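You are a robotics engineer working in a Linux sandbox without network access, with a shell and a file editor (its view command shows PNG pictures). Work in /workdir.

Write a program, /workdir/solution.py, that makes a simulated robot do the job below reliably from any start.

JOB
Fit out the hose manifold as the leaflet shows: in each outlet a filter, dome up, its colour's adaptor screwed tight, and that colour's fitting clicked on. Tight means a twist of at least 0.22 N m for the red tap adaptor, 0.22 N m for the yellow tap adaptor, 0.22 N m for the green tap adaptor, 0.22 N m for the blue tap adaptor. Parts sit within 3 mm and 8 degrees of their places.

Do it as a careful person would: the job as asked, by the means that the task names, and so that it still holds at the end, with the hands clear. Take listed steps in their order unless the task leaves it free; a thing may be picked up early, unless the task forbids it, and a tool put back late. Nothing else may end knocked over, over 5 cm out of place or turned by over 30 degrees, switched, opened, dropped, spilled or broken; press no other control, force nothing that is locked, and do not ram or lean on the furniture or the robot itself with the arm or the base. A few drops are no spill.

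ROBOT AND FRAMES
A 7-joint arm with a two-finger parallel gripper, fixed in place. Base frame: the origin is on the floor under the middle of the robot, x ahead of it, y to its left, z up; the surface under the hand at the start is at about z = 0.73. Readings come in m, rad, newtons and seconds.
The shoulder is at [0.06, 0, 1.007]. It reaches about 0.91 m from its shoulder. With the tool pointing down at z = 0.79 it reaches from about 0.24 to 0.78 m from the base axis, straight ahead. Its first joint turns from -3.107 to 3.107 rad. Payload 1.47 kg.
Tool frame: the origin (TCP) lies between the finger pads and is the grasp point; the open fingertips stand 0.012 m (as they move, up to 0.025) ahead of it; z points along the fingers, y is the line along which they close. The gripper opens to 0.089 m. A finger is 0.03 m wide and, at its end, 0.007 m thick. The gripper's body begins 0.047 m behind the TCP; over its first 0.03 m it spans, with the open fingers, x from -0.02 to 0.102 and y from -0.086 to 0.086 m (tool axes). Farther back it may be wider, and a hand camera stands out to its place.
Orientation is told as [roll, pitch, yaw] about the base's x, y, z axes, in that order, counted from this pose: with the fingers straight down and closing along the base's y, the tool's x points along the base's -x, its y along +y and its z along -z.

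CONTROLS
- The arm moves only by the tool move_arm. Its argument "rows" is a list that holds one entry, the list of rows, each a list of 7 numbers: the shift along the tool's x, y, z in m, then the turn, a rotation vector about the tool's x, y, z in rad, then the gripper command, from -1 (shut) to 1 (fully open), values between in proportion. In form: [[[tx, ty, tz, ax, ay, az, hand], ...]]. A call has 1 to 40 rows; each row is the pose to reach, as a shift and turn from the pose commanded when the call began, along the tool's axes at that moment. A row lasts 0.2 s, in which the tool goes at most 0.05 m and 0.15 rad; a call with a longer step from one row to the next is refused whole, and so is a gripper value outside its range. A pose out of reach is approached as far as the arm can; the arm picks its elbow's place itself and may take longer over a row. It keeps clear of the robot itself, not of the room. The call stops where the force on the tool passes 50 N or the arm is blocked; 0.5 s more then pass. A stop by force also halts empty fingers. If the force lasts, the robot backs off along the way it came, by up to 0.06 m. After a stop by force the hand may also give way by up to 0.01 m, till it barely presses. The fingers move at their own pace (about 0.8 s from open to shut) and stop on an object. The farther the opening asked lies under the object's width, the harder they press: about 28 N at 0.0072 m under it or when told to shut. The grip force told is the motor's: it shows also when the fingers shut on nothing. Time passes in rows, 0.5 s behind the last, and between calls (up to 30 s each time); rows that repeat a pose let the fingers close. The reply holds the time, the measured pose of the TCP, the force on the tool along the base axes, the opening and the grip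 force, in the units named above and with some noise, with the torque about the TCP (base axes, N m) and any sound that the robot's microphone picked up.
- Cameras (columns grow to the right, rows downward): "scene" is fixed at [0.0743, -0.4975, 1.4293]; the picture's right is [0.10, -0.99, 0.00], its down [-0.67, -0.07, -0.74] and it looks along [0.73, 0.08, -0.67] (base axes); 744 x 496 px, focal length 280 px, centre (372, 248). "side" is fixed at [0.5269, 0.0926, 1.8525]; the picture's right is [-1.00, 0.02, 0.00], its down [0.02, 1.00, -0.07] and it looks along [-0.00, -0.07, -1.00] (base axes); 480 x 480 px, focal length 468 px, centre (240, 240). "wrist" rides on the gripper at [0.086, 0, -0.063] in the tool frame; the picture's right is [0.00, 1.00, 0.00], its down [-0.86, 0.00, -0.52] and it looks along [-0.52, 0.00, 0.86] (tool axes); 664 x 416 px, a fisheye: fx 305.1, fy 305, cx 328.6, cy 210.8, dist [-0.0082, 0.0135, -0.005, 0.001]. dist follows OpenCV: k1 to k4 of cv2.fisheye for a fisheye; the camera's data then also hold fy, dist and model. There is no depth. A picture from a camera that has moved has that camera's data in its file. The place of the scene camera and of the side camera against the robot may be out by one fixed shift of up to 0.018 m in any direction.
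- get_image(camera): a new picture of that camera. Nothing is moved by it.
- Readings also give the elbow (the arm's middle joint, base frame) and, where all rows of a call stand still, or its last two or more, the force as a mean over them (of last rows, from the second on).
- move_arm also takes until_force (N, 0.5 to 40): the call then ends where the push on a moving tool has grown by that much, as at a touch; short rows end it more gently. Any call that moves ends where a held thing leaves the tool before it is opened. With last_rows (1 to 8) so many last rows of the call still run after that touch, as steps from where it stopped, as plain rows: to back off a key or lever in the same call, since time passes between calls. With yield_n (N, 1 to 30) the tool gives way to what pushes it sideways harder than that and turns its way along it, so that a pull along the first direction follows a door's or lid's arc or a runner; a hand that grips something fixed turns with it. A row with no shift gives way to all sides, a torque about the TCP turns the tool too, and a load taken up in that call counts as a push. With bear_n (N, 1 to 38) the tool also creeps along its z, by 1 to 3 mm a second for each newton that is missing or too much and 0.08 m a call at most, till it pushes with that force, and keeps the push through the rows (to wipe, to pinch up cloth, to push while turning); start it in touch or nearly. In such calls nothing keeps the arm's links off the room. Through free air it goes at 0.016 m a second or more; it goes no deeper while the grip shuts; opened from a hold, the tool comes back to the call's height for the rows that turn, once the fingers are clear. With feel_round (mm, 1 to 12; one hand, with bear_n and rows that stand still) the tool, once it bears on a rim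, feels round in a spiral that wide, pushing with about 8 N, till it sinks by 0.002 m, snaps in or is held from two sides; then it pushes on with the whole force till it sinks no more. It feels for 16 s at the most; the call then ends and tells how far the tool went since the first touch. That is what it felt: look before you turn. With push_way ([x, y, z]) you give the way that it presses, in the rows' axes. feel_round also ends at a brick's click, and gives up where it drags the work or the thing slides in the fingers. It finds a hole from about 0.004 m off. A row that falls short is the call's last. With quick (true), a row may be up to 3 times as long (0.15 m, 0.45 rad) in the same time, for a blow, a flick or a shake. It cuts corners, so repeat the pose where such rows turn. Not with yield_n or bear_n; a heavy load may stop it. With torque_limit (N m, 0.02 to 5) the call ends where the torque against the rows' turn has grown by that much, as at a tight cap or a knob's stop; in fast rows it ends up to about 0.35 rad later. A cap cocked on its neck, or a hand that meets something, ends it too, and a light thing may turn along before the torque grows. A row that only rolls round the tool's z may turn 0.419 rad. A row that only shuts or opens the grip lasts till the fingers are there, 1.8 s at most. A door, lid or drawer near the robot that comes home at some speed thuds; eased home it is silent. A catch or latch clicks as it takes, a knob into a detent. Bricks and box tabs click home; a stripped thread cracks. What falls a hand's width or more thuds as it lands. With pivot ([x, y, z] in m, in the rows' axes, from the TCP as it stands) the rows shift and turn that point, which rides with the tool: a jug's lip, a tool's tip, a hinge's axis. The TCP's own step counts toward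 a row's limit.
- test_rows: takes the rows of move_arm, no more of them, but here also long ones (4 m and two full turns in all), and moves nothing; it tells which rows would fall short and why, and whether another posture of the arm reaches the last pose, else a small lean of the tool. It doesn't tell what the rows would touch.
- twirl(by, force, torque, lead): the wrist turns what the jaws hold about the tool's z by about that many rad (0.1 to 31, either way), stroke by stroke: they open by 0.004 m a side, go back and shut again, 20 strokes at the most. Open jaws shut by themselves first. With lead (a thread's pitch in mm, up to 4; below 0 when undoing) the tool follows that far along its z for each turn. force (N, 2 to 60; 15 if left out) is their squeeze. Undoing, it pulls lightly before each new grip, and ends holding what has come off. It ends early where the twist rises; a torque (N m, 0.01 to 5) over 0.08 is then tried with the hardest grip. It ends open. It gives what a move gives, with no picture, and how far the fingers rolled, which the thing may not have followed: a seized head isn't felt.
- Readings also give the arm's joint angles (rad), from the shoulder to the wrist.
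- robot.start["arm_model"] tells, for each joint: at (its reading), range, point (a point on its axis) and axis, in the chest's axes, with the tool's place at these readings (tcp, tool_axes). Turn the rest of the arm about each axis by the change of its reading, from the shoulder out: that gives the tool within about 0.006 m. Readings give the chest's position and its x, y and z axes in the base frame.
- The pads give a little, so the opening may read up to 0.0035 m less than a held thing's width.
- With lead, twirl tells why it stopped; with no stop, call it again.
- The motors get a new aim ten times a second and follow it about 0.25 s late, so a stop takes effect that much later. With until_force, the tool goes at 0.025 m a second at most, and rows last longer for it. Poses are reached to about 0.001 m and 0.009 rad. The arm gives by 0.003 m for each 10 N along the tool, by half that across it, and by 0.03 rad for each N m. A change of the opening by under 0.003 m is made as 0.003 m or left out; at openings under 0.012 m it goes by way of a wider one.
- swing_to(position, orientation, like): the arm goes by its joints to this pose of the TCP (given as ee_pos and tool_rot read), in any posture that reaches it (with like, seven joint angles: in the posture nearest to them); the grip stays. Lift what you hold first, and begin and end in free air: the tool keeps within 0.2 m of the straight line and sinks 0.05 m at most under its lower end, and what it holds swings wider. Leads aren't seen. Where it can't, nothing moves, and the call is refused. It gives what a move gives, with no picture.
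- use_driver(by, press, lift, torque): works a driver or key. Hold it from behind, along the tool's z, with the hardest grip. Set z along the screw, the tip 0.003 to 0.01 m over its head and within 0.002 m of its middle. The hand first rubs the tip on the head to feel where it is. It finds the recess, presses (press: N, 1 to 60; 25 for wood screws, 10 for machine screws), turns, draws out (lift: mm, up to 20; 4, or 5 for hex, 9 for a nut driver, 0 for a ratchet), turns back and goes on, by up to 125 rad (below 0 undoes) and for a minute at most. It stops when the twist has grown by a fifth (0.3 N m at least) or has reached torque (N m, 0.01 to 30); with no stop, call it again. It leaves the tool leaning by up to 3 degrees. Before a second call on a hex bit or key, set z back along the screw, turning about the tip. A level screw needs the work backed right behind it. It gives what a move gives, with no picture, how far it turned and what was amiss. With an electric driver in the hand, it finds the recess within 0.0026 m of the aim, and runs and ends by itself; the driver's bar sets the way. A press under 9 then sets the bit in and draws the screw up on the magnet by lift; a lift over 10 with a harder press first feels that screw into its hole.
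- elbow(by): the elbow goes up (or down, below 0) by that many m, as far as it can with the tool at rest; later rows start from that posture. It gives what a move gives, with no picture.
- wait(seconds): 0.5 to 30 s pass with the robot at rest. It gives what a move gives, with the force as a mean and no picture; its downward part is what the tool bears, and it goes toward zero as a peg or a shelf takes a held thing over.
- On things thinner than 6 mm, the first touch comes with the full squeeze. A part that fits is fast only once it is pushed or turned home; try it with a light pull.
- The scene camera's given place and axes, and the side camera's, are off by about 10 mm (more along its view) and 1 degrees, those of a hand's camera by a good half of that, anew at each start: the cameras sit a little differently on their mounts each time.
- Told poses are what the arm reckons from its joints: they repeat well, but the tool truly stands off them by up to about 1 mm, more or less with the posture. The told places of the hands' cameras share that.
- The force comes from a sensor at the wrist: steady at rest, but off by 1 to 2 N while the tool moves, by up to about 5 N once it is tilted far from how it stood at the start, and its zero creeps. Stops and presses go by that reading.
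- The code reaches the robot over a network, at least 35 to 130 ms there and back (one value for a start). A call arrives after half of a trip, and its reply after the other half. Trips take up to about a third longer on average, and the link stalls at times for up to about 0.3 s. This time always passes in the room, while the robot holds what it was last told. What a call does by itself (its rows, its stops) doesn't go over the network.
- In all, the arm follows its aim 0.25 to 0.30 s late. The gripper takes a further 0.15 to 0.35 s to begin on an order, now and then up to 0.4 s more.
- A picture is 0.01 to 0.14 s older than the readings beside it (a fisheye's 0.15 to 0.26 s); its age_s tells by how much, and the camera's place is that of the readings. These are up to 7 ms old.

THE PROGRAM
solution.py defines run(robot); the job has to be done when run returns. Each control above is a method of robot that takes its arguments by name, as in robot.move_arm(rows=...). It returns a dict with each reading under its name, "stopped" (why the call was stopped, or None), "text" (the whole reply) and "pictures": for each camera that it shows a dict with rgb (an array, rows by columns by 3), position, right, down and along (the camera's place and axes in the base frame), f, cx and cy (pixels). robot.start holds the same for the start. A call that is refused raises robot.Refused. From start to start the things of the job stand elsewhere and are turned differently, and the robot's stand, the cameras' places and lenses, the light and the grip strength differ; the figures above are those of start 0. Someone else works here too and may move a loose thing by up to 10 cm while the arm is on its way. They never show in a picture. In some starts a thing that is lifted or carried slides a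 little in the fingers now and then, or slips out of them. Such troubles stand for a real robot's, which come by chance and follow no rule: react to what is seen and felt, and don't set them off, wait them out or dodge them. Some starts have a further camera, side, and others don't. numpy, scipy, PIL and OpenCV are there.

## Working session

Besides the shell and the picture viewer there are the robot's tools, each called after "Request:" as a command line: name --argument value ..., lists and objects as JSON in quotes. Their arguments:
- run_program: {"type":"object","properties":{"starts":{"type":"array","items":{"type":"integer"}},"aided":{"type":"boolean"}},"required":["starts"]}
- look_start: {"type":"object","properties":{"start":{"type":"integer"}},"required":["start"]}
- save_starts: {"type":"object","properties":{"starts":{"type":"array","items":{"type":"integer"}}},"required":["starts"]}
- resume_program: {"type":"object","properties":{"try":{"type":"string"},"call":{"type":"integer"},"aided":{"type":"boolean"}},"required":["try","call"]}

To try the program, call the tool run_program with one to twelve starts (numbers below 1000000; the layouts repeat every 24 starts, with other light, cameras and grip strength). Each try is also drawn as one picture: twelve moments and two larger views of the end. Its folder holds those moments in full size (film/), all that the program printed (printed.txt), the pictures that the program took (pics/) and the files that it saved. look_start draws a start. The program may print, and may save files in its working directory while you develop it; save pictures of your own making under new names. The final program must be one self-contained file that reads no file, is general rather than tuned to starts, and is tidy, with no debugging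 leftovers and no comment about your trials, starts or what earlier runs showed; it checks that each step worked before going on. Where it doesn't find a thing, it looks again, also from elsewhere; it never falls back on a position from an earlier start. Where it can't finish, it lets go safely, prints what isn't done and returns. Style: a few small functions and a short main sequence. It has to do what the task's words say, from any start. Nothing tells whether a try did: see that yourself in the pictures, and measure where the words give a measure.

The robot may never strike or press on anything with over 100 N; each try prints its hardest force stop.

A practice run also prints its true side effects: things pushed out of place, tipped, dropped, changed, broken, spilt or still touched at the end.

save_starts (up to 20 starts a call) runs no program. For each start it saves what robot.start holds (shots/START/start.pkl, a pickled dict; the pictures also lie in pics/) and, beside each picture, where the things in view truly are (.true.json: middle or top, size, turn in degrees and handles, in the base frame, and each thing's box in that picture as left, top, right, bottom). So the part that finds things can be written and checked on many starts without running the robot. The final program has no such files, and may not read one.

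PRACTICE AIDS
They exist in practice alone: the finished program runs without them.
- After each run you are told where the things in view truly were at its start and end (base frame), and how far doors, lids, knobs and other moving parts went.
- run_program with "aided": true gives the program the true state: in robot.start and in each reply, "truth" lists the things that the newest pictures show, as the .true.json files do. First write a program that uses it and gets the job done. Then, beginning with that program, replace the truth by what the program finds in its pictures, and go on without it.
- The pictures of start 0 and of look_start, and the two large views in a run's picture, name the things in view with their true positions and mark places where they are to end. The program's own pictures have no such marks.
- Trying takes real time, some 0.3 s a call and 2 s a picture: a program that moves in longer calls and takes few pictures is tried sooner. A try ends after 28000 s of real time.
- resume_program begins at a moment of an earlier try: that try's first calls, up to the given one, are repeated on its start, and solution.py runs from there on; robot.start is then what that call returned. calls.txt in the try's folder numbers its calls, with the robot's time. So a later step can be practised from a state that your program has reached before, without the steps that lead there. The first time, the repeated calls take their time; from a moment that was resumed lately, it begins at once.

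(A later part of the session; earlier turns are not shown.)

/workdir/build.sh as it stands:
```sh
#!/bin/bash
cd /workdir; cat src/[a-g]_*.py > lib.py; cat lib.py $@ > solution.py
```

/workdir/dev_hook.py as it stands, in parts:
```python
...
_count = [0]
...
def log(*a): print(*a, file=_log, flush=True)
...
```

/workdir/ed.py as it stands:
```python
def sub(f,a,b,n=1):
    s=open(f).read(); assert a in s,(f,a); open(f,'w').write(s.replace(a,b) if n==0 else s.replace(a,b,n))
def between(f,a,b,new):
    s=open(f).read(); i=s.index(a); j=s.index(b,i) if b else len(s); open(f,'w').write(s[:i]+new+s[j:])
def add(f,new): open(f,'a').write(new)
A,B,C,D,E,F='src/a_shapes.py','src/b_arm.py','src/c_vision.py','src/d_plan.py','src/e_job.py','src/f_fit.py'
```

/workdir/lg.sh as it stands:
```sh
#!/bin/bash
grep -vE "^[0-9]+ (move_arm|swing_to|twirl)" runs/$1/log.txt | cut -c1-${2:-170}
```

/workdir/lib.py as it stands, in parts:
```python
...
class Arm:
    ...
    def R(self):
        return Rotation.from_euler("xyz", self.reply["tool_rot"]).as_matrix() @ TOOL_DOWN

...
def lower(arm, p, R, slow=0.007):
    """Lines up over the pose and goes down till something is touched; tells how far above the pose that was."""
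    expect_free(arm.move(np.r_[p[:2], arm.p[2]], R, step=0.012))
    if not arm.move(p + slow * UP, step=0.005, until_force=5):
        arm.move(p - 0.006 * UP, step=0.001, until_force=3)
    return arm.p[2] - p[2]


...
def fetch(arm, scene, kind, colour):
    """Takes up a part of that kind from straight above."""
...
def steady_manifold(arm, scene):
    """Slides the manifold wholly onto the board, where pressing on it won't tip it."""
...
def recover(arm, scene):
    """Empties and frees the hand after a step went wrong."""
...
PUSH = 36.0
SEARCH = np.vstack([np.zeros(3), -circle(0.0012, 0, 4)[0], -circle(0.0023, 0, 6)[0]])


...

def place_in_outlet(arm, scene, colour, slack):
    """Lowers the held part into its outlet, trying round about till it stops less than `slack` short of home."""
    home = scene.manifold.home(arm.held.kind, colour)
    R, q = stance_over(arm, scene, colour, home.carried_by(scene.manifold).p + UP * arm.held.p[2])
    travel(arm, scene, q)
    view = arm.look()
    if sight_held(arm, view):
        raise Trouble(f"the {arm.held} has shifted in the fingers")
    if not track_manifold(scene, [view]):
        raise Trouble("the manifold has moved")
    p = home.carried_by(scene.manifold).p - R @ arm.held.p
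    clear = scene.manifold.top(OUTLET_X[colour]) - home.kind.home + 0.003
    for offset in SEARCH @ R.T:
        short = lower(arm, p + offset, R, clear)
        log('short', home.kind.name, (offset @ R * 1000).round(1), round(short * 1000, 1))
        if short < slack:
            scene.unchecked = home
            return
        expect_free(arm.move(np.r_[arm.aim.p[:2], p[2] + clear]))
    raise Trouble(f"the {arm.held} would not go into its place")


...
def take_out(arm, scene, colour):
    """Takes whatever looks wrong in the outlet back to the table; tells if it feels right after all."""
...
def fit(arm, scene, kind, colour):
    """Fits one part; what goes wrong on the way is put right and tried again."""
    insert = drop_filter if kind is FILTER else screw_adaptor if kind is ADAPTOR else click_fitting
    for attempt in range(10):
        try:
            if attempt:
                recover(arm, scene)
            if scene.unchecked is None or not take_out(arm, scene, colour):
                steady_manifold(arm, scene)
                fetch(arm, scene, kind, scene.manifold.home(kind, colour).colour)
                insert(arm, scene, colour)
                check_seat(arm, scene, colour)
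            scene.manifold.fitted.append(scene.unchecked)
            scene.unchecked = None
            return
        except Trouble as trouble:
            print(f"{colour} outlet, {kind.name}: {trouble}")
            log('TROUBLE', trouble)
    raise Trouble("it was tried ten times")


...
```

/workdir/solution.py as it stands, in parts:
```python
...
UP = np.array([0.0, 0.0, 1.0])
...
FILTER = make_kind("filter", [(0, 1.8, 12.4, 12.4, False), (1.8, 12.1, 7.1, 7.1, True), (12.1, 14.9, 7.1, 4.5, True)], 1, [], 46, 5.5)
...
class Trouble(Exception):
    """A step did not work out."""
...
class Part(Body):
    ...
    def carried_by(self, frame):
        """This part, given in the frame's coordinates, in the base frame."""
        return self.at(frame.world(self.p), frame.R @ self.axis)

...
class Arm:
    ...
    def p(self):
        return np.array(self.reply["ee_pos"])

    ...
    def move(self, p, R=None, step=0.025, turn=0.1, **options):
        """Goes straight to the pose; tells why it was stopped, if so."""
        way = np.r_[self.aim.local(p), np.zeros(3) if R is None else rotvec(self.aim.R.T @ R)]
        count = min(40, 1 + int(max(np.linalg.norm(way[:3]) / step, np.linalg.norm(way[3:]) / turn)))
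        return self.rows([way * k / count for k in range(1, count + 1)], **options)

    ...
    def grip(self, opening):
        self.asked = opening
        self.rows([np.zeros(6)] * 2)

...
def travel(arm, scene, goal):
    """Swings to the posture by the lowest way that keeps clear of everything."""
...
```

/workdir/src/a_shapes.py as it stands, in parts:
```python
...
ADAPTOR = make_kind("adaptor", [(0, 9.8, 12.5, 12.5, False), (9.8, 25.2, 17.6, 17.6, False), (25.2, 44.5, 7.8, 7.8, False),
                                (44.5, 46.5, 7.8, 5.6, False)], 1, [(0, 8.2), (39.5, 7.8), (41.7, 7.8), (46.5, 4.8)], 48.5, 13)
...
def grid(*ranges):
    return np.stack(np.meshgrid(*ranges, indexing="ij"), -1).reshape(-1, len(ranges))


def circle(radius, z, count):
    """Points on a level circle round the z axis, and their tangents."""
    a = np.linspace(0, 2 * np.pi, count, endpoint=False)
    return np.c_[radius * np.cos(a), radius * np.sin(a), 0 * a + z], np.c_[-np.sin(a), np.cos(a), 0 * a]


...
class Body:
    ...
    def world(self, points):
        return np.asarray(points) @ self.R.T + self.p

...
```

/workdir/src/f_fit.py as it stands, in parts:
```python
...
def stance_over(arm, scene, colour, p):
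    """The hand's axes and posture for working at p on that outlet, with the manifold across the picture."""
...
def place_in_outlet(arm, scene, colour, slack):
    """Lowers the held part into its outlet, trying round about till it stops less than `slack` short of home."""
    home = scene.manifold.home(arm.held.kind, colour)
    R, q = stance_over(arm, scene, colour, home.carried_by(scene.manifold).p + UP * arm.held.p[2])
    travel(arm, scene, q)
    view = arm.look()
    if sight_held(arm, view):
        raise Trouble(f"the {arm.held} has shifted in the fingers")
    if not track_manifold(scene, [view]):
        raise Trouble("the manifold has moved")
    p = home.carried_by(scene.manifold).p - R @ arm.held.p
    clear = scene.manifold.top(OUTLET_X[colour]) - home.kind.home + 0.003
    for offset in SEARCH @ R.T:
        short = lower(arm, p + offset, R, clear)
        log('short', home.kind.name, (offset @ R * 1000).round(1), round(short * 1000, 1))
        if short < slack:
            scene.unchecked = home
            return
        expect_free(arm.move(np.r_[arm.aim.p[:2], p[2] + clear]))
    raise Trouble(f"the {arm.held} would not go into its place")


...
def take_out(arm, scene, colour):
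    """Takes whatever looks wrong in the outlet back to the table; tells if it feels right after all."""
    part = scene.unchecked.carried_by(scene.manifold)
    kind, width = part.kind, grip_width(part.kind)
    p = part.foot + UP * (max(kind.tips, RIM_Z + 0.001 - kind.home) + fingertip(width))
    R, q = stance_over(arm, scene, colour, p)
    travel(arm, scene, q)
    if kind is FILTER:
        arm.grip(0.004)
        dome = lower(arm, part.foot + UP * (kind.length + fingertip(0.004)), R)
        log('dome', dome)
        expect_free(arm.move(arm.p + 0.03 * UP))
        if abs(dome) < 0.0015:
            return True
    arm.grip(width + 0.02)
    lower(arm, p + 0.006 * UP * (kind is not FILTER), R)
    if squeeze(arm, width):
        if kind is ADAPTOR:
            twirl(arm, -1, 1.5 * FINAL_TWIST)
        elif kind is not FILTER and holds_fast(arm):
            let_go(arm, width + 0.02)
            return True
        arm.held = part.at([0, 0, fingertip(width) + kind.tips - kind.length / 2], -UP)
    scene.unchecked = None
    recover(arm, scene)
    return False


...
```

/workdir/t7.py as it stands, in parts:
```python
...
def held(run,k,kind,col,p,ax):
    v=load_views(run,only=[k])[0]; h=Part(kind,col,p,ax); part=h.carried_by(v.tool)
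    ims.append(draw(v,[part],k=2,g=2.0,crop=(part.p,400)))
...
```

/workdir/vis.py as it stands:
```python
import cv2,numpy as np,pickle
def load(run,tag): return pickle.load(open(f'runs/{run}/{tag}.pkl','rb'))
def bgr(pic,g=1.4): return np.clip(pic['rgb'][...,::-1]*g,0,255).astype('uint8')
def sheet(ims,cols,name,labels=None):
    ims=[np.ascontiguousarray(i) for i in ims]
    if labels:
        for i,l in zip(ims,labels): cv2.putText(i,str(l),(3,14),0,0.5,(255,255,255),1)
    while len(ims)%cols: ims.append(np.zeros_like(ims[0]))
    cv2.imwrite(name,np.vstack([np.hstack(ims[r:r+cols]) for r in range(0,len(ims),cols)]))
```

```bash
cd /workdir && cat > e.py <<'E'
from ed import *
sub(F,'''    travel(arm, scene, q)
    if kind is FILTER:
        arm.grip(0.004)
''','''    arm.grip(0.004 if kind is FILTER else width + 0.02)
    travel(arm, scene, q)
    if kind is FILTER:
''')
sub(F,'''            return True
    arm.grip(width + 0.02)
''','''            return True
        arm.grip(width + 0.02)
''')
E
python e.py && ./build.sh dev_hook.py && python -c "import ast;ast.parse(open('solution.py').read())" && sed -n '/^def take_out/,/^def fit/p' src/f_fit.py
```

```text
def take_out(arm, scene, colour):
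    """Takes whatever looks wrong in the outlet back to the table; tells if it feels right after all."""
    part = scene.unchecked.carried_by(scene.manifold)
    kind, width = part.kind, grip_width(part.kind)
    p = part.foot + UP * (max(kind.tips, RIM_Z + 0.001 - kind.home) + fingertip(width))
    R, q = stance_over(arm, scene, colour, p)
    arm.grip(0.004 if kind is FILTER else width + 0.02)
    travel(arm, scene, q)
    if kind is FILTER:
        dome = lower(arm, part.foot + UP * (kind.length + fingertip(0.004)), R)
        log('dome', dome)
        expect_free(arm.move(arm.p + 0.03 * UP))
        if abs(dome) < 0.0015:
            return True
        arm.grip(width + 0.02)
    lower(arm, p + 0.006 * UP * (kind is not FILTER), R)
    if squeeze(arm, width):
        if kind is ADAPTOR:
            twirl(arm, -1, 1.5 * FINAL_TWIST)
        elif kind is not FILTER and holds_fast(arm):
            let_go(arm, width + 0.02)
            return True
        arm.held = part.at([0, 0, fingertip(width) + kind.tips - kind.length / 2], -UP)
    scene.unchecked = None
    recover(arm, scene)
    return False


def fit(arm, scene, kind, colour):
```

Request:
run_program --starts '[14,6,11,12,13,20,4,8]'

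```text
start 14: the program ran to its end; ended at 2289 s after 1076 calls; force stops 0; side effects: none; picture: runs/022_start14/film.png
truly, at the start (base frame, m): hose manifold middle [0.465, -0.065, 0.771], turned -159.0 degrees; filter washer middle [0.471, 0.091, 0.749], turned -131.0 degrees; filter washer middle [0.66, 0.347, 0.749], turned -51.0 degrees; filter washer middle [0.693, -0.165, 0.749], turned 114.0 degrees; filter washer middle [0.743, -0.044, 0.749], turned 93.0 degrees; red tap adaptor middle [0.837, -0.256, 0.747], turned -22.0 degrees; red hose coupler middle [0.692, 0.079, 0.758], turned 121.0 degrees; yellow tap adaptor middle [0.724, 0.274, 0.76], turned 106.0 degrees; yellow drip reducer middle [0.575, -0.344, 0.758], turned -130.0 degrees; green tap adaptor middle [0.76, -0.201, 0.76], turned -119.0 degrees; green end stop middle [0.58, 0.097, 0.758], turned -46.0 degrees; blue tap adaptor middle [0.536, 0.215, 0.76], turned 154.0 degrees; blue hose coupler middle [0.573, -0.263, 0.758], turned -141.0 degrees; hose manifold board middle [0.619, -0.019, 0.736], turned -88.0 degrees
truly, at the end (base frame, m): hose manifold middle [0.56, -0.105, 0.771], turned -131.0 degrees; filter washer middle [0.627, -0.027, 0.795], turned -8.0 degrees; filter washer middle [0.491, -0.187, 0.795], turned 59.0 degrees; filter washer middle [0.582, -0.081, 0.795], turned -98.0 degrees; filter washer middle [0.537, -0.134, 0.795], turned -122.0 degrees; red tap adaptor middle [0.627, -0.027, 0.814], turned 165.0 degrees; red hose coupler middle [0.627, -0.027, 0.842], turned -173.0 degrees; yellow tap adaptor middle [0.581, -0.08, 0.814], turned -17.0 degrees; yellow drip reducer middle [0.581, -0.08, 0.843], turned 131.0 degrees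; green tap adaptor middle [0.536, -0.133, 0.814], turned 52.0 degrees; green end stop middle [0.536, -0.133, 0.833], turned 83.0 degrees; blue tap adaptor middle [0.49, -0.187, 0.814], turned 1.0 degrees; blue hose coupler middle [0.49, -0.187, 0.842], turned 130.0 degrees; hose manifold board middle [0.619, -0.019, 0.736], turned -88.0 degrees
yellow outlet, reducer: the yellow reducer would not go into its place
blue outlet, coupler: the blue coupler would not go into its place
blue outlet, coupler: the blue coupler is not at its place
All four outlets are fitted out.

start 6: the program ran to its end; ended at 1914 s after 839 calls; force stops 0; side effects: none; picture: runs/022_start6/film.png
truly, at the start (base frame, m): hose manifold middle [0.482, 0.197, 0.771], turned -124.0 degrees; filter washer middle [0.714, 0.257, 0.749], turned -146.0 degrees; filter washer middle [0.565, 0.512, 0.749], turned 6.0 degrees; filter washer middle [0.641, -0.121, 0.749], turned -122.0 degrees; filter washer middle [0.709, -0.089, 0.749], turned -113.0 degrees; red tap adaptor middle [0.808, -0.199, 0.748], turned 148.0 degrees; red hose coupler middle [0.558, 0.443, 0.758], turned 156.0 degrees; yellow tap adaptor middle [0.703, 0.318, 0.76], turned -152.0 degrees; yellow drip reducer middle [0.679, 0.047, 0.758], turned 173.0 degrees; green tap adaptor middle [0.727, -0.027, 0.76], turned -159.0 degrees; green end stop middle [0.723, 0.548, 0.758], turned -30.0 degrees; blue tap adaptor middle [0.685, 0.167, 0.76], turned 169.0 degrees; blue hose coupler middle [0.538, -0.028, 0.758], turned 40.0 degrees
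truly, at the end (base frame, m): hose manifold middle [0.517, 0.195, 0.771], turned -118.0 degrees; filter washer middle [0.501, 0.162, 0.795], turned -15.0 degrees; filter washer middle [0.468, 0.101, 0.795], turned 119.0 degrees; filter washer middle [0.566, 0.286, 0.795], turned 41.0 degrees; filter washer middle [0.533, 0.225, 0.795], turned 49.0 degrees; red tap adaptor middle [0.565, 0.286, 0.814], turned -14.0 degrees; red hose coupler middle [0.565, 0.286, 0.842], turned -16.0 degrees; yellow tap adaptor middle [0.533, 0.224, 0.814], turned 25.0 degrees; yellow drip reducer middle [0.533, 0.224, 0.843], turned 48.0 degrees; green tap adaptor middle [0.5, 0.162, 0.814], turned 29.0 degrees; green end stop middle [0.5, 0.162, 0.833], turned 81.0 degrees; blue tap adaptor middle [0.468, 0.1, 0.814], turned 22.0 degrees; blue hose coupler middle [0.468, 0.1, 0.842], turned 97.0 degrees; hose manifold board middle [0.592, 0.2, 0.736], turned -90.0 degrees
All four outlets are fitted out.

start 11: the program ran to its end; ended at 1883 s after 816 calls; force stops 0; side effects: none; picture: runs/022_start11/film.png
truly, at the start (base frame, m): hose manifold middle [0.473, -0.102, 0.771], turned -26.0 degrees; filter washer middle [0.715, 0.062, 0.749], turned -112.0 degrees; filter washer middle [0.686, 0.258, 0.749], turned -149.0 degrees; filter washer middle [0.646, -0.416, 0.749], turned 52.0 degrees; filter washer middle [0.809, -0.319, 0.737], turned 56.0 degrees; red tap adaptor middle [0.676, -0.155, 0.76], turned 116.0 degrees; red hose coupler middle [0.716, 0.2, 0.758], turned 83.0 degrees; yellow tap adaptor middle [0.568, 0.161, 0.76], turned 95.0 degrees; yellow drip reducer middle [0.756, -0.121, 0.758], turned -177.0 degrees; green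 tap adaptor middle [0.581, -0.371, 0.76], turned 140.0 degrees; green end stop middle [0.618, 0.266, 0.758], turned -145.0 degrees; blue tap adaptor middle [0.746, -0.022, 0.76], turned 104.0 degrees; blue hose coupler middle [0.554, -0.286, 0.758], turned 96.0 degrees; hose manifold board middle [0.631, -0.069, 0.736], turned -89.0 degrees
truly, at the end (base frame, m): hose manifold middle [0.503, -0.063, 0.771], turned -78.0 degrees; filter washer middle [0.483, 0.037, 0.795], turned -109.0 degrees; filter washer middle [0.497, -0.031, 0.795], turned 23.0 degrees; filter washer middle [0.511, -0.1, 0.795], turned -100.0 degrees; filter washer middle [0.526, -0.168, 0.795], turned -111.0 degrees; red tap adaptor middle [0.482, 0.038, 0.814], turned 111.0 degrees; red hose coupler middle [0.482, 0.038, 0.842], turned -93.0 degrees; yellow tap adaptor middle [0.497, -0.031, 0.814], turned 113.0 degrees; yellow drip reducer middle [0.497, -0.031, 0.843], turned -67.0 degrees; green tap adaptor middle [0.511, -0.099, 0.814], turned -77.0 degrees; green end stop middle [0.511, -0.099, 0.833], turned 23.0 degrees; blue tap adaptor middle [0.525, -0.168, 0.814], turned -72.0 degrees; blue hose coupler middle [0.525, -0.168, 0.842], turned 81.0 degrees; hose manifold board middle [0.631, -0.069, 0.736], turned -89.0 degrees
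blue outlet, filter: the fingers stopped at 0.0173 instead of 0.0142
All four outlets are fitted out.

start 12: the program ran to its end; ended at 1724 s after 764 calls; force stops 0; side effects: none; picture: runs/022_start12/film.png
truly, at the start (base frame, m): hose manifold middle [0.503, -0.009, 0.771], turned 105.0 degrees; filter washer middle [0.663, 0.229, 0.749], turned 136.0 degrees; filter washer middle [0.743, -0.11, 0.749], turned -79.0 degrees; filter washer middle [0.787, -0.349, 0.744], turned -126.0 degrees; filter washer middle [0.582, -0.294, 0.749], turned -91.0 degrees; red tap adaptor middle [0.727, -0.209, 0.76], turned 146.0 degrees; red hose coupler middle [0.662, 0.056, 0.758], turned 81.0 degrees; yellow tap adaptor middle [0.763, 0.155, 0.76], turned 57.0 degrees; yellow drip reducer middle [0.526, -0.282, 0.758], turned -140.0 degrees; green tap adaptor middle [0.739, 0.019, 0.76], turned 154.0 degrees; green end stop middle [0.662, 0.306, 0.758], turned 42.0 degrees; blue tap adaptor middle [0.653, -0.11, 0.76], turned 109.0 degrees; blue hose coupler middle [0.629, -0.31, 0.758], turned 100.0 degrees; hose manifold board middle [0.625, -0.067, 0.736], turned -91.0 degrees
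truly, at the end (base frame, m): hose manifold middle [0.52, -0.008, 0.771], turned 99.0 degrees; filter washer middle [0.525, -0.041, 0.795], turned 128.0 degrees; filter washer middle [0.514, 0.027, 0.795], turned -27.0 degrees; filter washer middle [0.504, 0.097, 0.795], turned -47.0 degrees; filter washer middle [0.536, -0.111, 0.795], turned -53.0 degrees; red tap adaptor middle [0.536, -0.11, 0.814], turned 79.0 degrees; red hose coupler middle [0.536, -0.11, 0.842], turned -93.0 degrees; yellow tap adaptor middle [0.525, -0.041, 0.814], turned 46.0 degrees; yellow drip reducer middle [0.525, -0.041, 0.843], turned -80.0 degrees; green tap adaptor middle [0.514, 0.028, 0.814], turned 78.0 degrees; green end stop middle [0.514, 0.028, 0.833], turned 26.0 degrees; blue tap adaptor middle [0.503, 0.097, 0.814], turned -119.0 degrees; blue hose coupler middle [0.503, 0.097, 0.842], turned 115.0 degrees; hose manifold board middle [0.625, -0.067, 0.736], turned -91.0 degrees
All four outlets are fitted out.

start 13: the program ran to its end; ended at 1872 s after 848 calls; force stops 0; side effects: none; picture: runs/022_start13/film.png
truly, at the start (base frame, m): hose manifold middle [0.491, -0.162, 0.771], turned -96.0 degrees; filter washer middle [0.624, 0.248, 0.749], turned 82.0 degrees; filter washer middle [0.65, 0.009, 0.749], turned -127.0 degrees; filter washer middle [0.654, 0.058, 0.749], turned -114.0 degrees; filter washer middle [0.725, 0.05, 0.749], turned -97.0 degrees; red tap adaptor middle [0.658, -0.137, 0.76], turned 128.0 degrees; red hose coupler middle [0.667, 0.343, 0.758], turned -111.0 degrees; yellow tap adaptor middle [0.489, 0.047, 0.76], turned -60.0 degrees; yellow drip reducer middle [0.639, -0.305, 0.758], turned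 137.0 degrees; green tap adaptor middle [0.705, -0.248, 0.76], turned -104.0 degrees; green end stop middle [0.569, 0.091, 0.758], turned -43.0 degrees; blue tap adaptor middle [0.515, 0.203, 0.76], turned 125.0 degrees; blue hose coupler middle [0.76, -0.338, 0.752], turned 53.0 degrees
truly, at the end (base frame, m): hose manifold middle [0.489, -0.162, 0.771], turned -96.0 degrees; filter washer middle [0.487, -0.199, 0.795], turned -127.0 degrees; filter washer middle [0.499, -0.059, 0.795], turned -129.0 degrees; filter washer middle [0.492, -0.129, 0.795], turned -127.0 degrees; filter washer middle [0.479, -0.269, 0.795], turned 58.0 degrees; red tap adaptor middle [0.5, -0.059, 0.814], turned 58.0 degrees; red hose coupler middle [0.5, -0.059, 0.842], turned 80.0 degrees; yellow tap adaptor middle [0.493, -0.129, 0.814], turned 66.0 degrees; yellow drip reducer middle [0.493, -0.129, 0.843], turned 98.0 degrees; green tap adaptor middle [0.486, -0.199, 0.814], turned 99.0 degrees; green end stop middle [0.486, -0.199, 0.833], turned 123.0 degrees; blue tap adaptor middle [0.479, -0.268, 0.814], turned -118.0 degrees; blue hose coupler middle [0.479, -0.268, 0.842], turned -80.0 degrees; hose manifold board middle [0.575, -0.005, 0.736], turned -89.0 degrees
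blue outlet, adaptor: the blue adaptor has moved
All four outlets are fitted out.

start 20: the program ran to its end; ended at 2184 s after 1031 calls; force stops 0; side effects: none; picture: runs/022_start20/film.png
truly, at the start (base frame, m): hose manifold middle [0.475, 0.078, 0.771], turned 124.0 degrees; filter washer middle [0.618, 0.282, 0.749], turned -123.0 degrees; filter washer middle [0.56, -0.193, 0.749], turned 90.0 degrees; filter washer middle [0.632, 0.344, 0.749], turned -165.0 degrees; filter washer middle [0.65, -0.2, 0.749], turned 37.0 degrees; red tap adaptor middle [0.649, -0.268, 0.76], turned -139.0 degrees; red hose coupler middle [0.551, 0.292, 0.758], turned 171.0 degrees; yellow tap adaptor middle [0.763, 0.157, 0.76], turned -167.0 degrees; yellow drip reducer middle [0.651, -0.125, 0.758], turned -121.0 degrees; green tap adaptor middle [0.766, -0.293, 0.76], turned -100.0 degrees; green end stop middle [0.831, 0.34, 0.746], turned -88.0 degrees; blue tap adaptor middle [0.665, -0.041, 0.76], turned 118.0 degrees; blue hose coupler middle [0.729, -0.092, 0.758], turned 24.0 degrees; hose manifold board middle [0.633, 0.068, 0.736], turned -91.0 degrees
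truly, at the end (base frame, m): hose manifold middle [0.516, 0.061, 0.771], turned 98.0 degrees; filter washer middle [0.521, 0.028, 0.795], turned -137.0 degrees; filter washer middle [0.531, -0.041, 0.795], turned 115.0 degrees; filter washer middle [0.502, 0.167, 0.795], turned 176.0 degrees; filter washer middle [0.512, 0.097, 0.795], turned 76.0 degrees; red tap adaptor middle [0.531, -0.041, 0.814], turned 176.0 degrees; red hose coupler middle [0.531, -0.041, 0.842], turned -84.0 degrees; yellow tap adaptor middle [0.521, 0.029, 0.814], turned 57.0 degrees; yellow drip reducer middle [0.521, 0.029, 0.843], turned 138.0 degrees; green tap adaptor middle [0.511, 0.098, 0.814], turned -101.0 degrees; green end stop middle [0.511, 0.098, 0.833], turned -168.0 degrees; blue tap adaptor middle [0.501, 0.167, 0.814], turned 80.0 degrees; blue hose coupler middle [0.501, 0.167, 0.842], turned -77.0 degrees; hose manifold board middle [0.633, 0.068, 0.736], turned -91.0 degrees
green outlet, adaptor: the green adaptor would not go into its place
green outlet, end stop: the green end stop has moved
blue outlet, coupler: the blue coupler has shifted in the fingers
All four outlets are fitted out.

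start 4: the program ran to its end; ended at 2128 s after 990 calls; force stops 0; side effects: none; picture: runs/022_start4/film.png
truly, at the start (base frame, m): hose manifold middle [0.486, 0.046, 0.771], turned 128.0 degrees; filter washer middle [0.662, 0.195, 0.749], turned -85.0 degrees; filter washer middle [0.542, -0.18, 0.749], turned 107.0 degrees; filter washer middle [0.602, -0.16, 0.749], turned 109.0 degrees; filter washer middle [0.688, -0.297, 0.749], turned -152.0 degrees; red tap adaptor middle [0.767, -0.092, 0.76], turned -132.0 degrees; red hose coupler middle [0.755, 0.3, 0.758], turned 152.0 degrees; yellow tap adaptor middle [0.733, 0.025, 0.76], turned -119.0 degrees; yellow drip reducer middle [0.627, -0.31, 0.758], turned -168.0 degrees; green tap adaptor middle [0.635, -0.229, 0.76], turned -138.0 degrees; green end stop middle [0.752, 0.193, 0.758], turned -48.0 degrees; blue tap adaptor middle [0.56, 0.279, 0.76], turned -152.0 degrees; blue hose coupler middle [0.661, -0.047, 0.758], turned 56.0 degrees
truly, at the end (base frame, m): hose manifold middle [0.533, 0.046, 0.771], turned 101.0 degrees; filter washer middle [0.527, 0.082, 0.795], turned -89.0 degrees; filter washer middle [0.553, -0.056, 0.795], turned 134.0 degrees; filter washer middle [0.54, 0.013, 0.795], turned 135.0 degrees; filter washer middle [0.513, 0.151, 0.795], turned -114.0 degrees; red tap adaptor middle [0.553, -0.055, 0.814], turned 61.0 degrees; red hose coupler middle [0.553, -0.055, 0.842], turned 117.0 degrees; yellow tap adaptor middle [0.54, 0.014, 0.814], turned 65.0 degrees; yellow drip reducer middle [0.54, 0.014, 0.843], turned -99.0 degrees; green tap adaptor middle [0.526, 0.082, 0.814], turned 81.0 degrees; green end stop middle [0.526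, 0.082, 0.833], turned -57.0 degrees; blue tap adaptor middle [0.513, 0.151, 0.814], turned -96.0 degrees; blue hose coupler middle [0.513, 0.151, 0.842], turned 127.0 degrees; hose manifold board middle [0.635, 0.056, 0.736], turned -91.0 degrees
red outlet, adaptor: a move was stopped: stopped in row 5: the held thing left the tool; the commanded pose is now the measured one
red outlet, coupler: the red coupler would not go into its place
yellow outlet, reducer: a move was stopped: stopped in row 5: the held thing left the tool; the commanded pose is now the measured one
blue outlet, coupler: a move was stopped: the held thing left the tool; the commanded pose is now the measured one
All four outlets are fitted out.

start 8: the program ran to its end; ended at 1728 s after 744 calls; force stops 0; side effects: none; picture: runs/022_start8/film.png
truly, at the start (base frame, m): hose manifold middle [0.502, 0.198, 0.771], turned -92.0 degrees; filter washer middle [0.516, 0.482, 0.749], turned 18.0 degrees; filter washer middle [0.571, 0.105, 0.749], turned 77.0 degrees; filter washer middle [0.497, 0.395, 0.749], turned -8.0 degrees; filter washer middle [0.687, 0.053, 0.749], turned 26.0 degrees; red tap adaptor middle [0.521, -0.026, 0.76], turned -143.0 degrees; red hose coupler middle [0.645, 0.241, 0.758], turned 162.0 degrees; yellow tap adaptor middle [0.701, 0.209, 0.76], turned -158.0 degrees; yellow drip reducer middle [0.698, -0.15, 0.758], turned 141.0 degrees; green tap adaptor middle [0.491, -0.089, 0.76], turned -109.0 degrees; green end stop middle [0.644, 0.446, 0.758], turned 14.0 degrees; blue tap adaptor middle [0.729, 0.446, 0.76], turned 129.0 degrees; blue hose coupler middle [0.696, 0.127, 0.758], turned 41.0 degrees
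truly, at the end (base frame, m): hose manifold middle [0.501, 0.197, 0.771], turned -92.0 degrees; filter washer middle [0.497, 0.089, 0.795], turned 151.0 degrees; filter washer middle [0.505, 0.299, 0.795], turned -117.0 degrees; filter washer middle [0.502, 0.229, 0.795], turned 99.0 degrees; filter washer middle [0.499, 0.159, 0.795], turned -161.0 degrees; red tap adaptor middle [0.505, 0.299, 0.814], turned -112.0 degrees; red hose coupler middle [0.505, 0.299, 0.842], turned -75.0 degrees; yellow tap adaptor middle [0.503, 0.23, 0.814], turned 50.0 degrees; yellow drip reducer middle [0.503, 0.23, 0.843], turned 91.0 degrees; green tap adaptor middle [0.5, 0.16, 0.814], turned 117.0 degrees; green end stop middle [0.5, 0.16, 0.833], turned 174.0 degrees; blue tap adaptor middle [0.497, 0.09, 0.814], turned -132.0 degrees; blue hose coupler middle [0.497, 0.09, 0.842], turned 113.0 degrees; hose manifold board middle [0.572, 0.193, 0.736], turned -92.0 degrees
All four outlets are fitted out.
```

```bash
cd /workdir; for s in 14 20 4; do echo == $s; ./lg.sh 022_start$s 200 | grep -vE "^(inspect|relay|twirl|final|CHECK|REFUSED|press)" | grep -B14 -A3 -E "TROUBLE.*(place|shifted)" | cut -c1-175 | sed -E 's/ +/ /g' | awk '/^short/{printf "%s,%s,%s:%s ", $3,$4,$5,$NF; next} {print}' ; done
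```

```text
== 14
put 0.002065690647930052
pick yellow reducer [-0.0123 0.296 0. ] 0.74 0.77 124
held yellow reducer [-0.0001 -0. 0.0049] [-0. -0. -1.] | 1.35 [-0.0025 -0.1361 -0.9938] 0.00 | 1.41 [-0.6286 -0.2154 -0.2641] 0.02 125
[0.,0.,0.]:16.4 [-1.2,-0.,0.:17.1 [-0.,-1.2,0.:16.7 [,1.2,-0.:12.2 [0.,1.2,0.:17.0 [-2.3,-0.,0.:18.5 [-1.1,-2.,0.:17.0 [,1.1,-2.:16.7 [,2.3,-0.:16.6 [1.2,2.,0.:17.9 [-1.1,2.,0.:19.0 TROUBLE the yellow reducer would not go into its place
held yellow reducer [-0.0001 -0.0001 0.0039] [-0.0003 -0.0044 -1. ] | 1.43 [-0.0001 0.0958 0.1303] 0.00 | 1.48 [-0.4375 0.0615 0.6546] 0.02 126
held yellow reducer [-0.0001 -0. 0.004 ] [-0.0006 -0.0055 -1. ] | 1.50 [-0.0001 0.1153 -0.2074] 0.00 | 1.56 [-0.5683 0.0895 0.4052] 0.01 127
put 0.0006844746984088212
--
put 0.0006538054472937649
pick blue coupler [0.4192 0.3146 0. ] 0.75 0.82 153
held blue coupler [-0.0001 -0. 0.0061] [-0.002 -0. -1. ] | 1.54 [-0.0014 0.3811 -0.5636] 0.00 | 1.54 [-0.1134 0.3828 -0.4869] 0.00 154
[0.,0.,0.]:16.5 [-1.2,-0.,0.:17.4 [-0.,-1.2,0.:16.4 [,1.2,-0.:15.9 [0.,1.2,0.:17.1 [-2.3,-0.,0.:17.9 [-1.2,-2.,0.:17.6 [,1.1,-2.:16.9 [,2.3,-0.:17.4 [1.2,2.,0.:18.2 [-1.1,2.,0.:18.2 TROUBLE the blue coupler would not go into its place
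held blue coupler [-0.0001 0.0004 0.0055] [-0.0016 0.0001 -1. ] | 1.57 [ 0.0018 -0.1669 -0.2969] 0.00 | 1.57 [-0.0654 -0.1667 -0.319 ] 0.01 155
held blue coupler [-0.0001 0.0002 0.0052] [-0.001 0.0004 -1. ] | 1.65 [-0.0001 0.0855 0.1066] 0.00 | 1.64 [-0.0462 0.0785 0.1143] 0.01 156
put 0.0005476539966881022
pick blue coupler [-0.3767 -0.0088 0. ] 0.73 0.82 162
held blue coupler [ 0. -0. 0.0055] [ 0. -0. -1.] | 1.55 [-0. 0.407 -0.16 ] 0.00 | 1.61 [-0.0911 0.3729 -0.1424] 0.02 163
[0.,0.,0.]:0.6 top 0.0001848646644587726
pull 4.32 9.999999999998899e-05
seat blue coupler [-0.1434 0.0337 0.1057] [-0.0026 -0.0047 1. ] 0.36 164
TROUBLE the blue coupler is not at its place
pull 4.19 0.0
== 20
put -0.001744206350732802
pick green adaptor [-0.4303 -0.2114 -0. ] 0.76 0.91 80
held green adaptor [ 0.0002 -0. 0.0143] [-0.002 -0. -1. ] | 1.58 [ 0.0014 0.1525 -0.9286] 0.00 | 1.62 [-1.0875 0.2454 0.0668] 0.02 81
[0.,0.,0.]:10.0 [-1.2,0.,0.:10.2 [-0.,-1.2,0.:13.8 [,1.2,-0.:14.3 [0.,1.2,0.:14.2 [-2.3,-0.,0.:10.1 [-1.2,-2.,0.:14.5 [,1.1,-2.:15.5 [,2.3,-0.:15.4 [1.2,2.,0.:15.4 [-1.1,2.,0.:15.3 TROUBLE the green adaptor would not go into its place
held green adaptor [0.0002 0.0002 0.0134] [-0.0018 -0.0014 -1. ] | 1.31 [ 0.0036 -0.2721 1.6799] 0.00 | 1.61 [-1.268 -0.1063 5.7453] 0.01 82
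held green adaptor [-0.0011 0. 0.0192] [-0.0148 0.0003 -0.9999] | 1.51 [-0.0046 0.2222 -0.3382] 0.00 | 1.52 [ 0.444 0.2219 -0.7105] 0.01 83
put -6.339262876076113e-05
--
TROUBLE the green end stop has moved
nothing green end stop [0.6339 0.1895 0.7577] 0.06 145
pick green end stop [-0.8079 -0.3958 0. ] 0.9 0.98 156
held green end stop [ 0.0001 -0. 0.015 ] [-0. -0. -1.] | 1.83 [-0.0003 0.3676 -0.3306] 0.00 | 1.86 [ 0.3959 0.3988 -0.4896] 0.01 157
stop,[0.,0.:17.2 stop,[-1.2,-0.:0.7 top 0.0011151686153377804
pull 6.3 0.0
seat green end stop [-0.1571 -0.1274 0.5537] [-0.0007 0.0005 1. ] 0.81 158
pick blue coupler [ 0.2692 -0.8756 -0. ] 0.69 0.86 162
held blue coupler [0.0042 0. 0.0162] [ 0.9047 -0. -0.426 ] | 1.31 [ 0.0526 -0.5751 -0.0262] 0.00 | 1.40 [ 0.7033 -0.5945 -0.4462] 0.02 163
put -0.0006956854038374649
pick blue coupler [-0.2929 -0.4802 0. ] 0.69 0.82 166
held blue coupler [0.0002 0. 0.0057] [ 0. -0. -1.] | 1.57 [-0.0001 0.2634 -2.2645] 0.00 | 1.52 [-0.2536 0.2846 -2.0134] 0.01 167
TROUBLE the blue coupler has shifted in the fingers
held blue coupler [0.0002 0.0003 0.0034] [-0.0003 0.0006 -1. ] | 1.57 [0.0003 0.0223 0.2519] 0.00 | 1.56 [0.1582 0.0189 0.1292] 0.01 168
held blue coupler [0.0002 0.0003 0.0037] [-0.0008 0.0016 -1. ] | 1.44 [-0.0015 0.0353 -0.3881] 0.00 | 1.48 [-0.0909 0.0432 -0.3193] 0.01 169
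put 0.00047599173493684255
== 4
put 0.003207550887830646
pick red coupler [-0.3499 -0.331 0. ] 0.72 0.83 111
held red coupler [0.0001 0. 0.0056] [ 0. -0. -1.] | 1.54 [-0.0003 0.6278 -0.0722] 0.00 | 1.54 [-0.063 0.6168 -0.072 ] 0.00 112
[0.,0.,0.]:14.8 [-1.2,-0.,0.:14.8 [-0.,-1.2,0.:15.4 [,1.2,-0.:15.9 [0.,1.2,0.:15.0 [-2.3,-0.,0.:15.9 [-1.2,-2.,0.:16.4 [,1.1,-2.:16.7 [,2.3,-0.:17.1 [1.2,2.,0.:16.4 [-1.1,2.,0.:15.9 TROUBLE the red coupler would not go into its place
held red coupler [0.0001 0.0006 0.0055] [ 0.0004 -0.001 -1. ] | 1.49 [0.0004 0.1077 0.3653] 0.00 | 1.54 [0.1431 0.1277 0.1556] 0.01 113
held red coupler [0.0001 0.0007 0.0059] [ 0.0007 -0.0018 -1. ] | 1.61 [ 0. -0.0206 0.0105] 0.00 | 1.61 [ 0.072 -0.0139 -0.0937] 0.00 114
put -0.0004310291585364334
```

View /workdir/runs/022_start14/film.png

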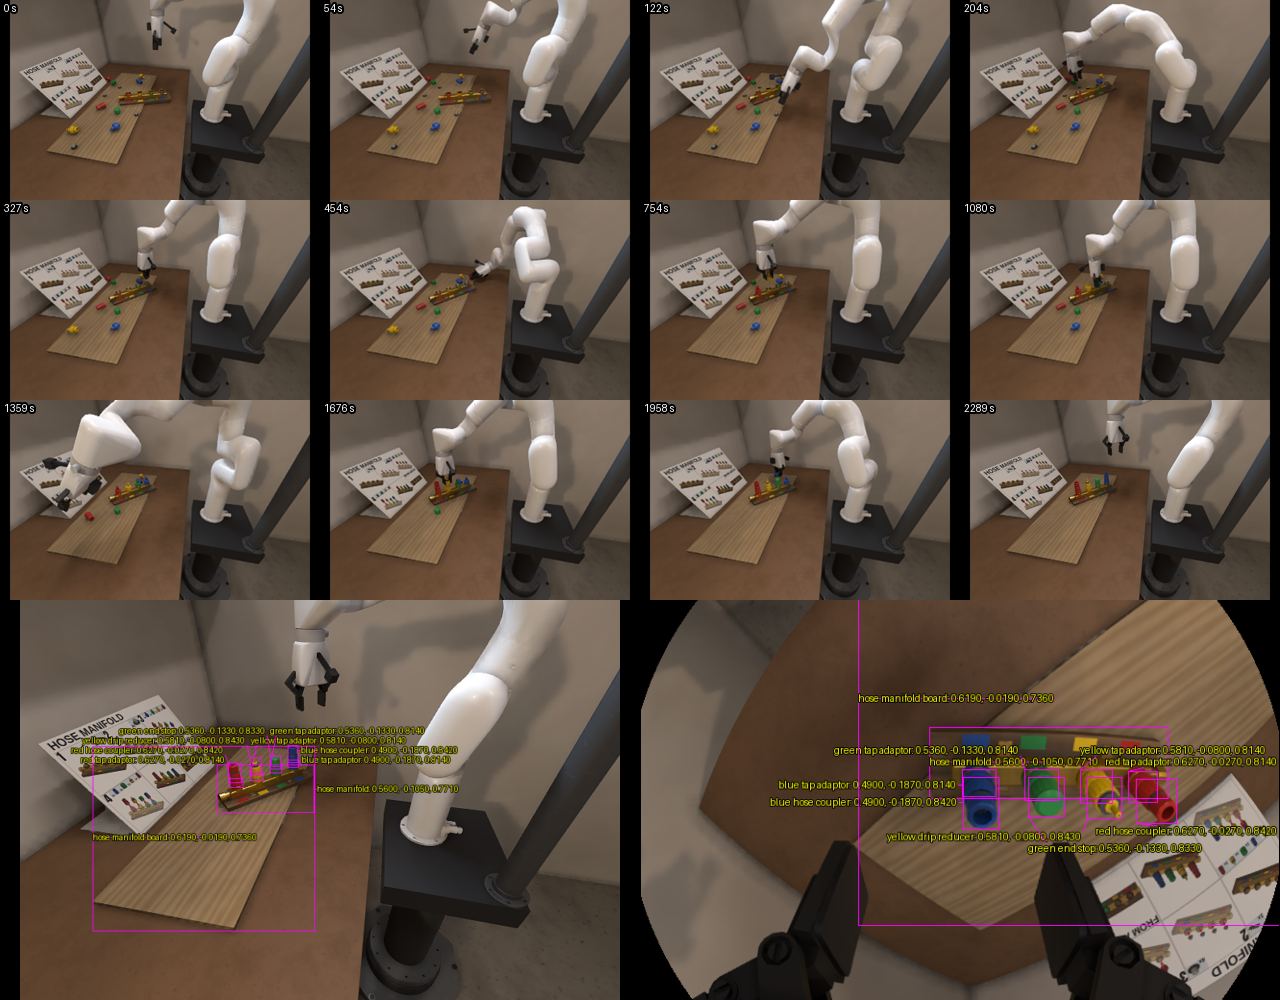

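```bash
cd /workdir
cat > e.py <<'E'
from ed import *
sub(F,"SEARCH = np.vstack([np.zeros(3), -circle(0.0012, 0, 4)[0], -circle(0.0023, 0, 6)[0]])\n","")
sub(F,"def place_in_outlet(",'''def next_probe(offsets, heights):
    """Where to try next: first all round, then where the heights felt so far funnel down to."""
    if len(offsets) < 5:
        return np.vstack([np.zeros(3), circle(0.001, 0, 4)[0]])[len(offsets)]
    places = grid(np.linspace(-0.003, 0.003, 31), np.linspace(-0.003, 0.003, 31), [0])
    apart = np.linalg.norm(places[:, None] - offsets, axis=2)
    felt = np.maximum(heights, np.median(heights) - 0.0015)
    misfit = np.std(felt - 0.8 * apart, 1) + 0.05 * np.linalg.norm(places, axis=1)
    return places[np.argmin(misfit + (apart.min(1) < 0.00035))]


def place_in_outlet(''')
sub(F,'''    for offset in SEARCH @ R.T:
        short = lower(arm, p + offset, R, clear)
        log('short', home.kind.name, (offset @ R * 1000).round(1), round(short * 1000, 1))
        if short < slack:
''','''    offsets, heights = [], []
    for _ in range(11):
        offsets.append(next_probe(offsets, heights))
        heights.append(lower(arm, p + R @ offsets[-1], R, clear))
        log('short', home.kind.name, (offsets[-1] * 1000).round(1), round(heights[-1] * 1000, 1))
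        if heights[-1] < slack:
''')
sub(F,'''    insert = drop_filter if kind is FILTER else screw_adaptor if kind is ADAPTOR else click_fitting
    for attempt in range(10):
        try:
            if attempt:
                recover(arm, scene)
            if scene.unchecked is None or not take_out(arm, scene, colour):
                steady_manifold(arm, scene)
                fetch(arm, scene, kind, scene.manifold.home(kind, colour).colour)
''','''    insert = drop_filter if kind is FILTER else screw_adaptor if kind is ADAPTOR else click_fitting
    home = scene.manifold.home(kind, colour)
    for attempt in range(10):
        try:
            if attempt:
                over_outlet = np.linalg.norm((scene.manifold.world(home.p) - arm.p)[:2]) < 0.03
                if over_outlet and arm.held is not None and not arm.gripping:
                    scene.unchecked = home
                recover(arm, scene)
            if scene.unchecked is None or not take_out(arm, scene, colour):
                steady_manifold(arm, scene)
                fetch(arm, scene, kind, home.colour)
''')
E
python e.py && ./build.sh dev_hook.py && python - <<'E'
from dev import *
o=np.array([[0,0,0],[1.2,0,0],[0,1.2,0],[-1.2,0,0],[0,-1.2,0]])/1000
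for h in ([16.4,12.2,17,17.1,16.7],[16.5,15.9,17.1,17.4,16.4],[14.8,15.9,15.0,14.8,15.4],[15,15,15,15,15]):
    print(next_probe(list(o),list(np.array(h)/1000))*1000)
# simulated funnel
rng=np.random.default_rng(0)
for sig in (0.5,0.8,1.2):
  n=[]
  for t in range(300):
    x0=np.r_[rng.normal(0,sig/1000,2),0]; O,H=[],[]
    for k in range(11):
        O.append(next_probe(O,H)); d=np.linalg.norm(O[-1]+np.r_[rng.normal(0,0.00012,2),0]-x0)
        if d<0.00042: break
        H.append(0.015+min(d,0.003)*rng.uniform(.6,1)+rng.normal(0,0.0002))
    else: k=11
    n.append(k)
  print(sig,np.bincount(n,minlength=12))
E
grep -n CHECKPOINT runs/022_start12/log.txt
```

```text
[ 1.6 -0.2  0. ]
[ 1.2 -0.6  0. ]
[-0.6  0.2  0. ]
[0.  0.4 0. ]
0.5 [93 13 16 15 17 99 21 13  9  1  2  1]
0.8 [31 18 16 15 17 94 39 16 17 14  7 16]
1.2 [16 10 18  7 13 68 38 24 22  9 16 59]
16:CHECKPOINT 0 call 45
50:CHECKPOINT 1 call 93
72:CHECKPOINT 2 call 122
94:CHECKPOINT 3 call 151
137:CHECKPOINT 4 call 205
190:CHECKPOINT 5 call 264
263:CHECKPOINT 6 call 346
321:CHECKPOINT 7 call 409
376:CHECKPOINT 8 call 470
468:CHECKPOINT 9 call 567
538:CHECKPOINT 10 call 640
584:CHECKPOINT 11 call 686
```

```bash
cd /workdir && sed -i 's/    for _ in range(11):/    for _ in range(14):/' src/f_fit.py && cat > exp9.py <<'E'

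_place = place_in_outlet
_dropped = set()
_rng = None
def place_in_outlet(arm, scene, colour, slack):
    global _rng
    _rng = _rng or np.random.default_rng(int(abs(scene.board.p[1]) * 1e5))
    key = (arm.held.kind.name, colour)
    if key not in _dropped:
        _dropped.add(key)
        if _rng.random() < 0.75:
            home = scene.manifold.home(arm.held.kind, colour)
            R, q = stance_over(arm, scene, colour, home.carried_by(scene.manifold).p + UP * arm.held.p[2])
            travel(arm, scene, q)
            r = _rng.choice([0, 0, 0.005, 0.012, 0.025, 0.035]); a = _rng.uniform(0, 6.28)
            off = r * np.array([np.cos(a), np.sin(a), 0])
            if r: arm.move(arm.p + scene.manifold.R @ off + 0.03 * UP * (r > 0.01), until_force=5)
            asked = arm.asked
            arm.grip(arm.opening + 0.012); arm.grip(asked)
            log('DROP', key, off * 1000, arm.heard, _count[0]); print('DROP', key, (off * 1000).round())
            raise Trouble('dropped')
    return _place(arm, scene, colour, slack)

_fit = fit
def fit(arm, scene, kind, colour):
    global range
    try: _fit(arm, scene, kind, colour)
    except Trouble as t:
        print('GAVE UP', kind.name, colour); log('GAVE UP', kind.name, colour)
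        recover(arm, scene)
E
./build.sh dev_hook.py exp9.py && sed -i 's/for attempt in range(10):/for attempt in range(4):/; /^    global range/d' solution.py && python -c "import ast;ast.parse(open('solution.py').read())"
```

```text
(no output)
```

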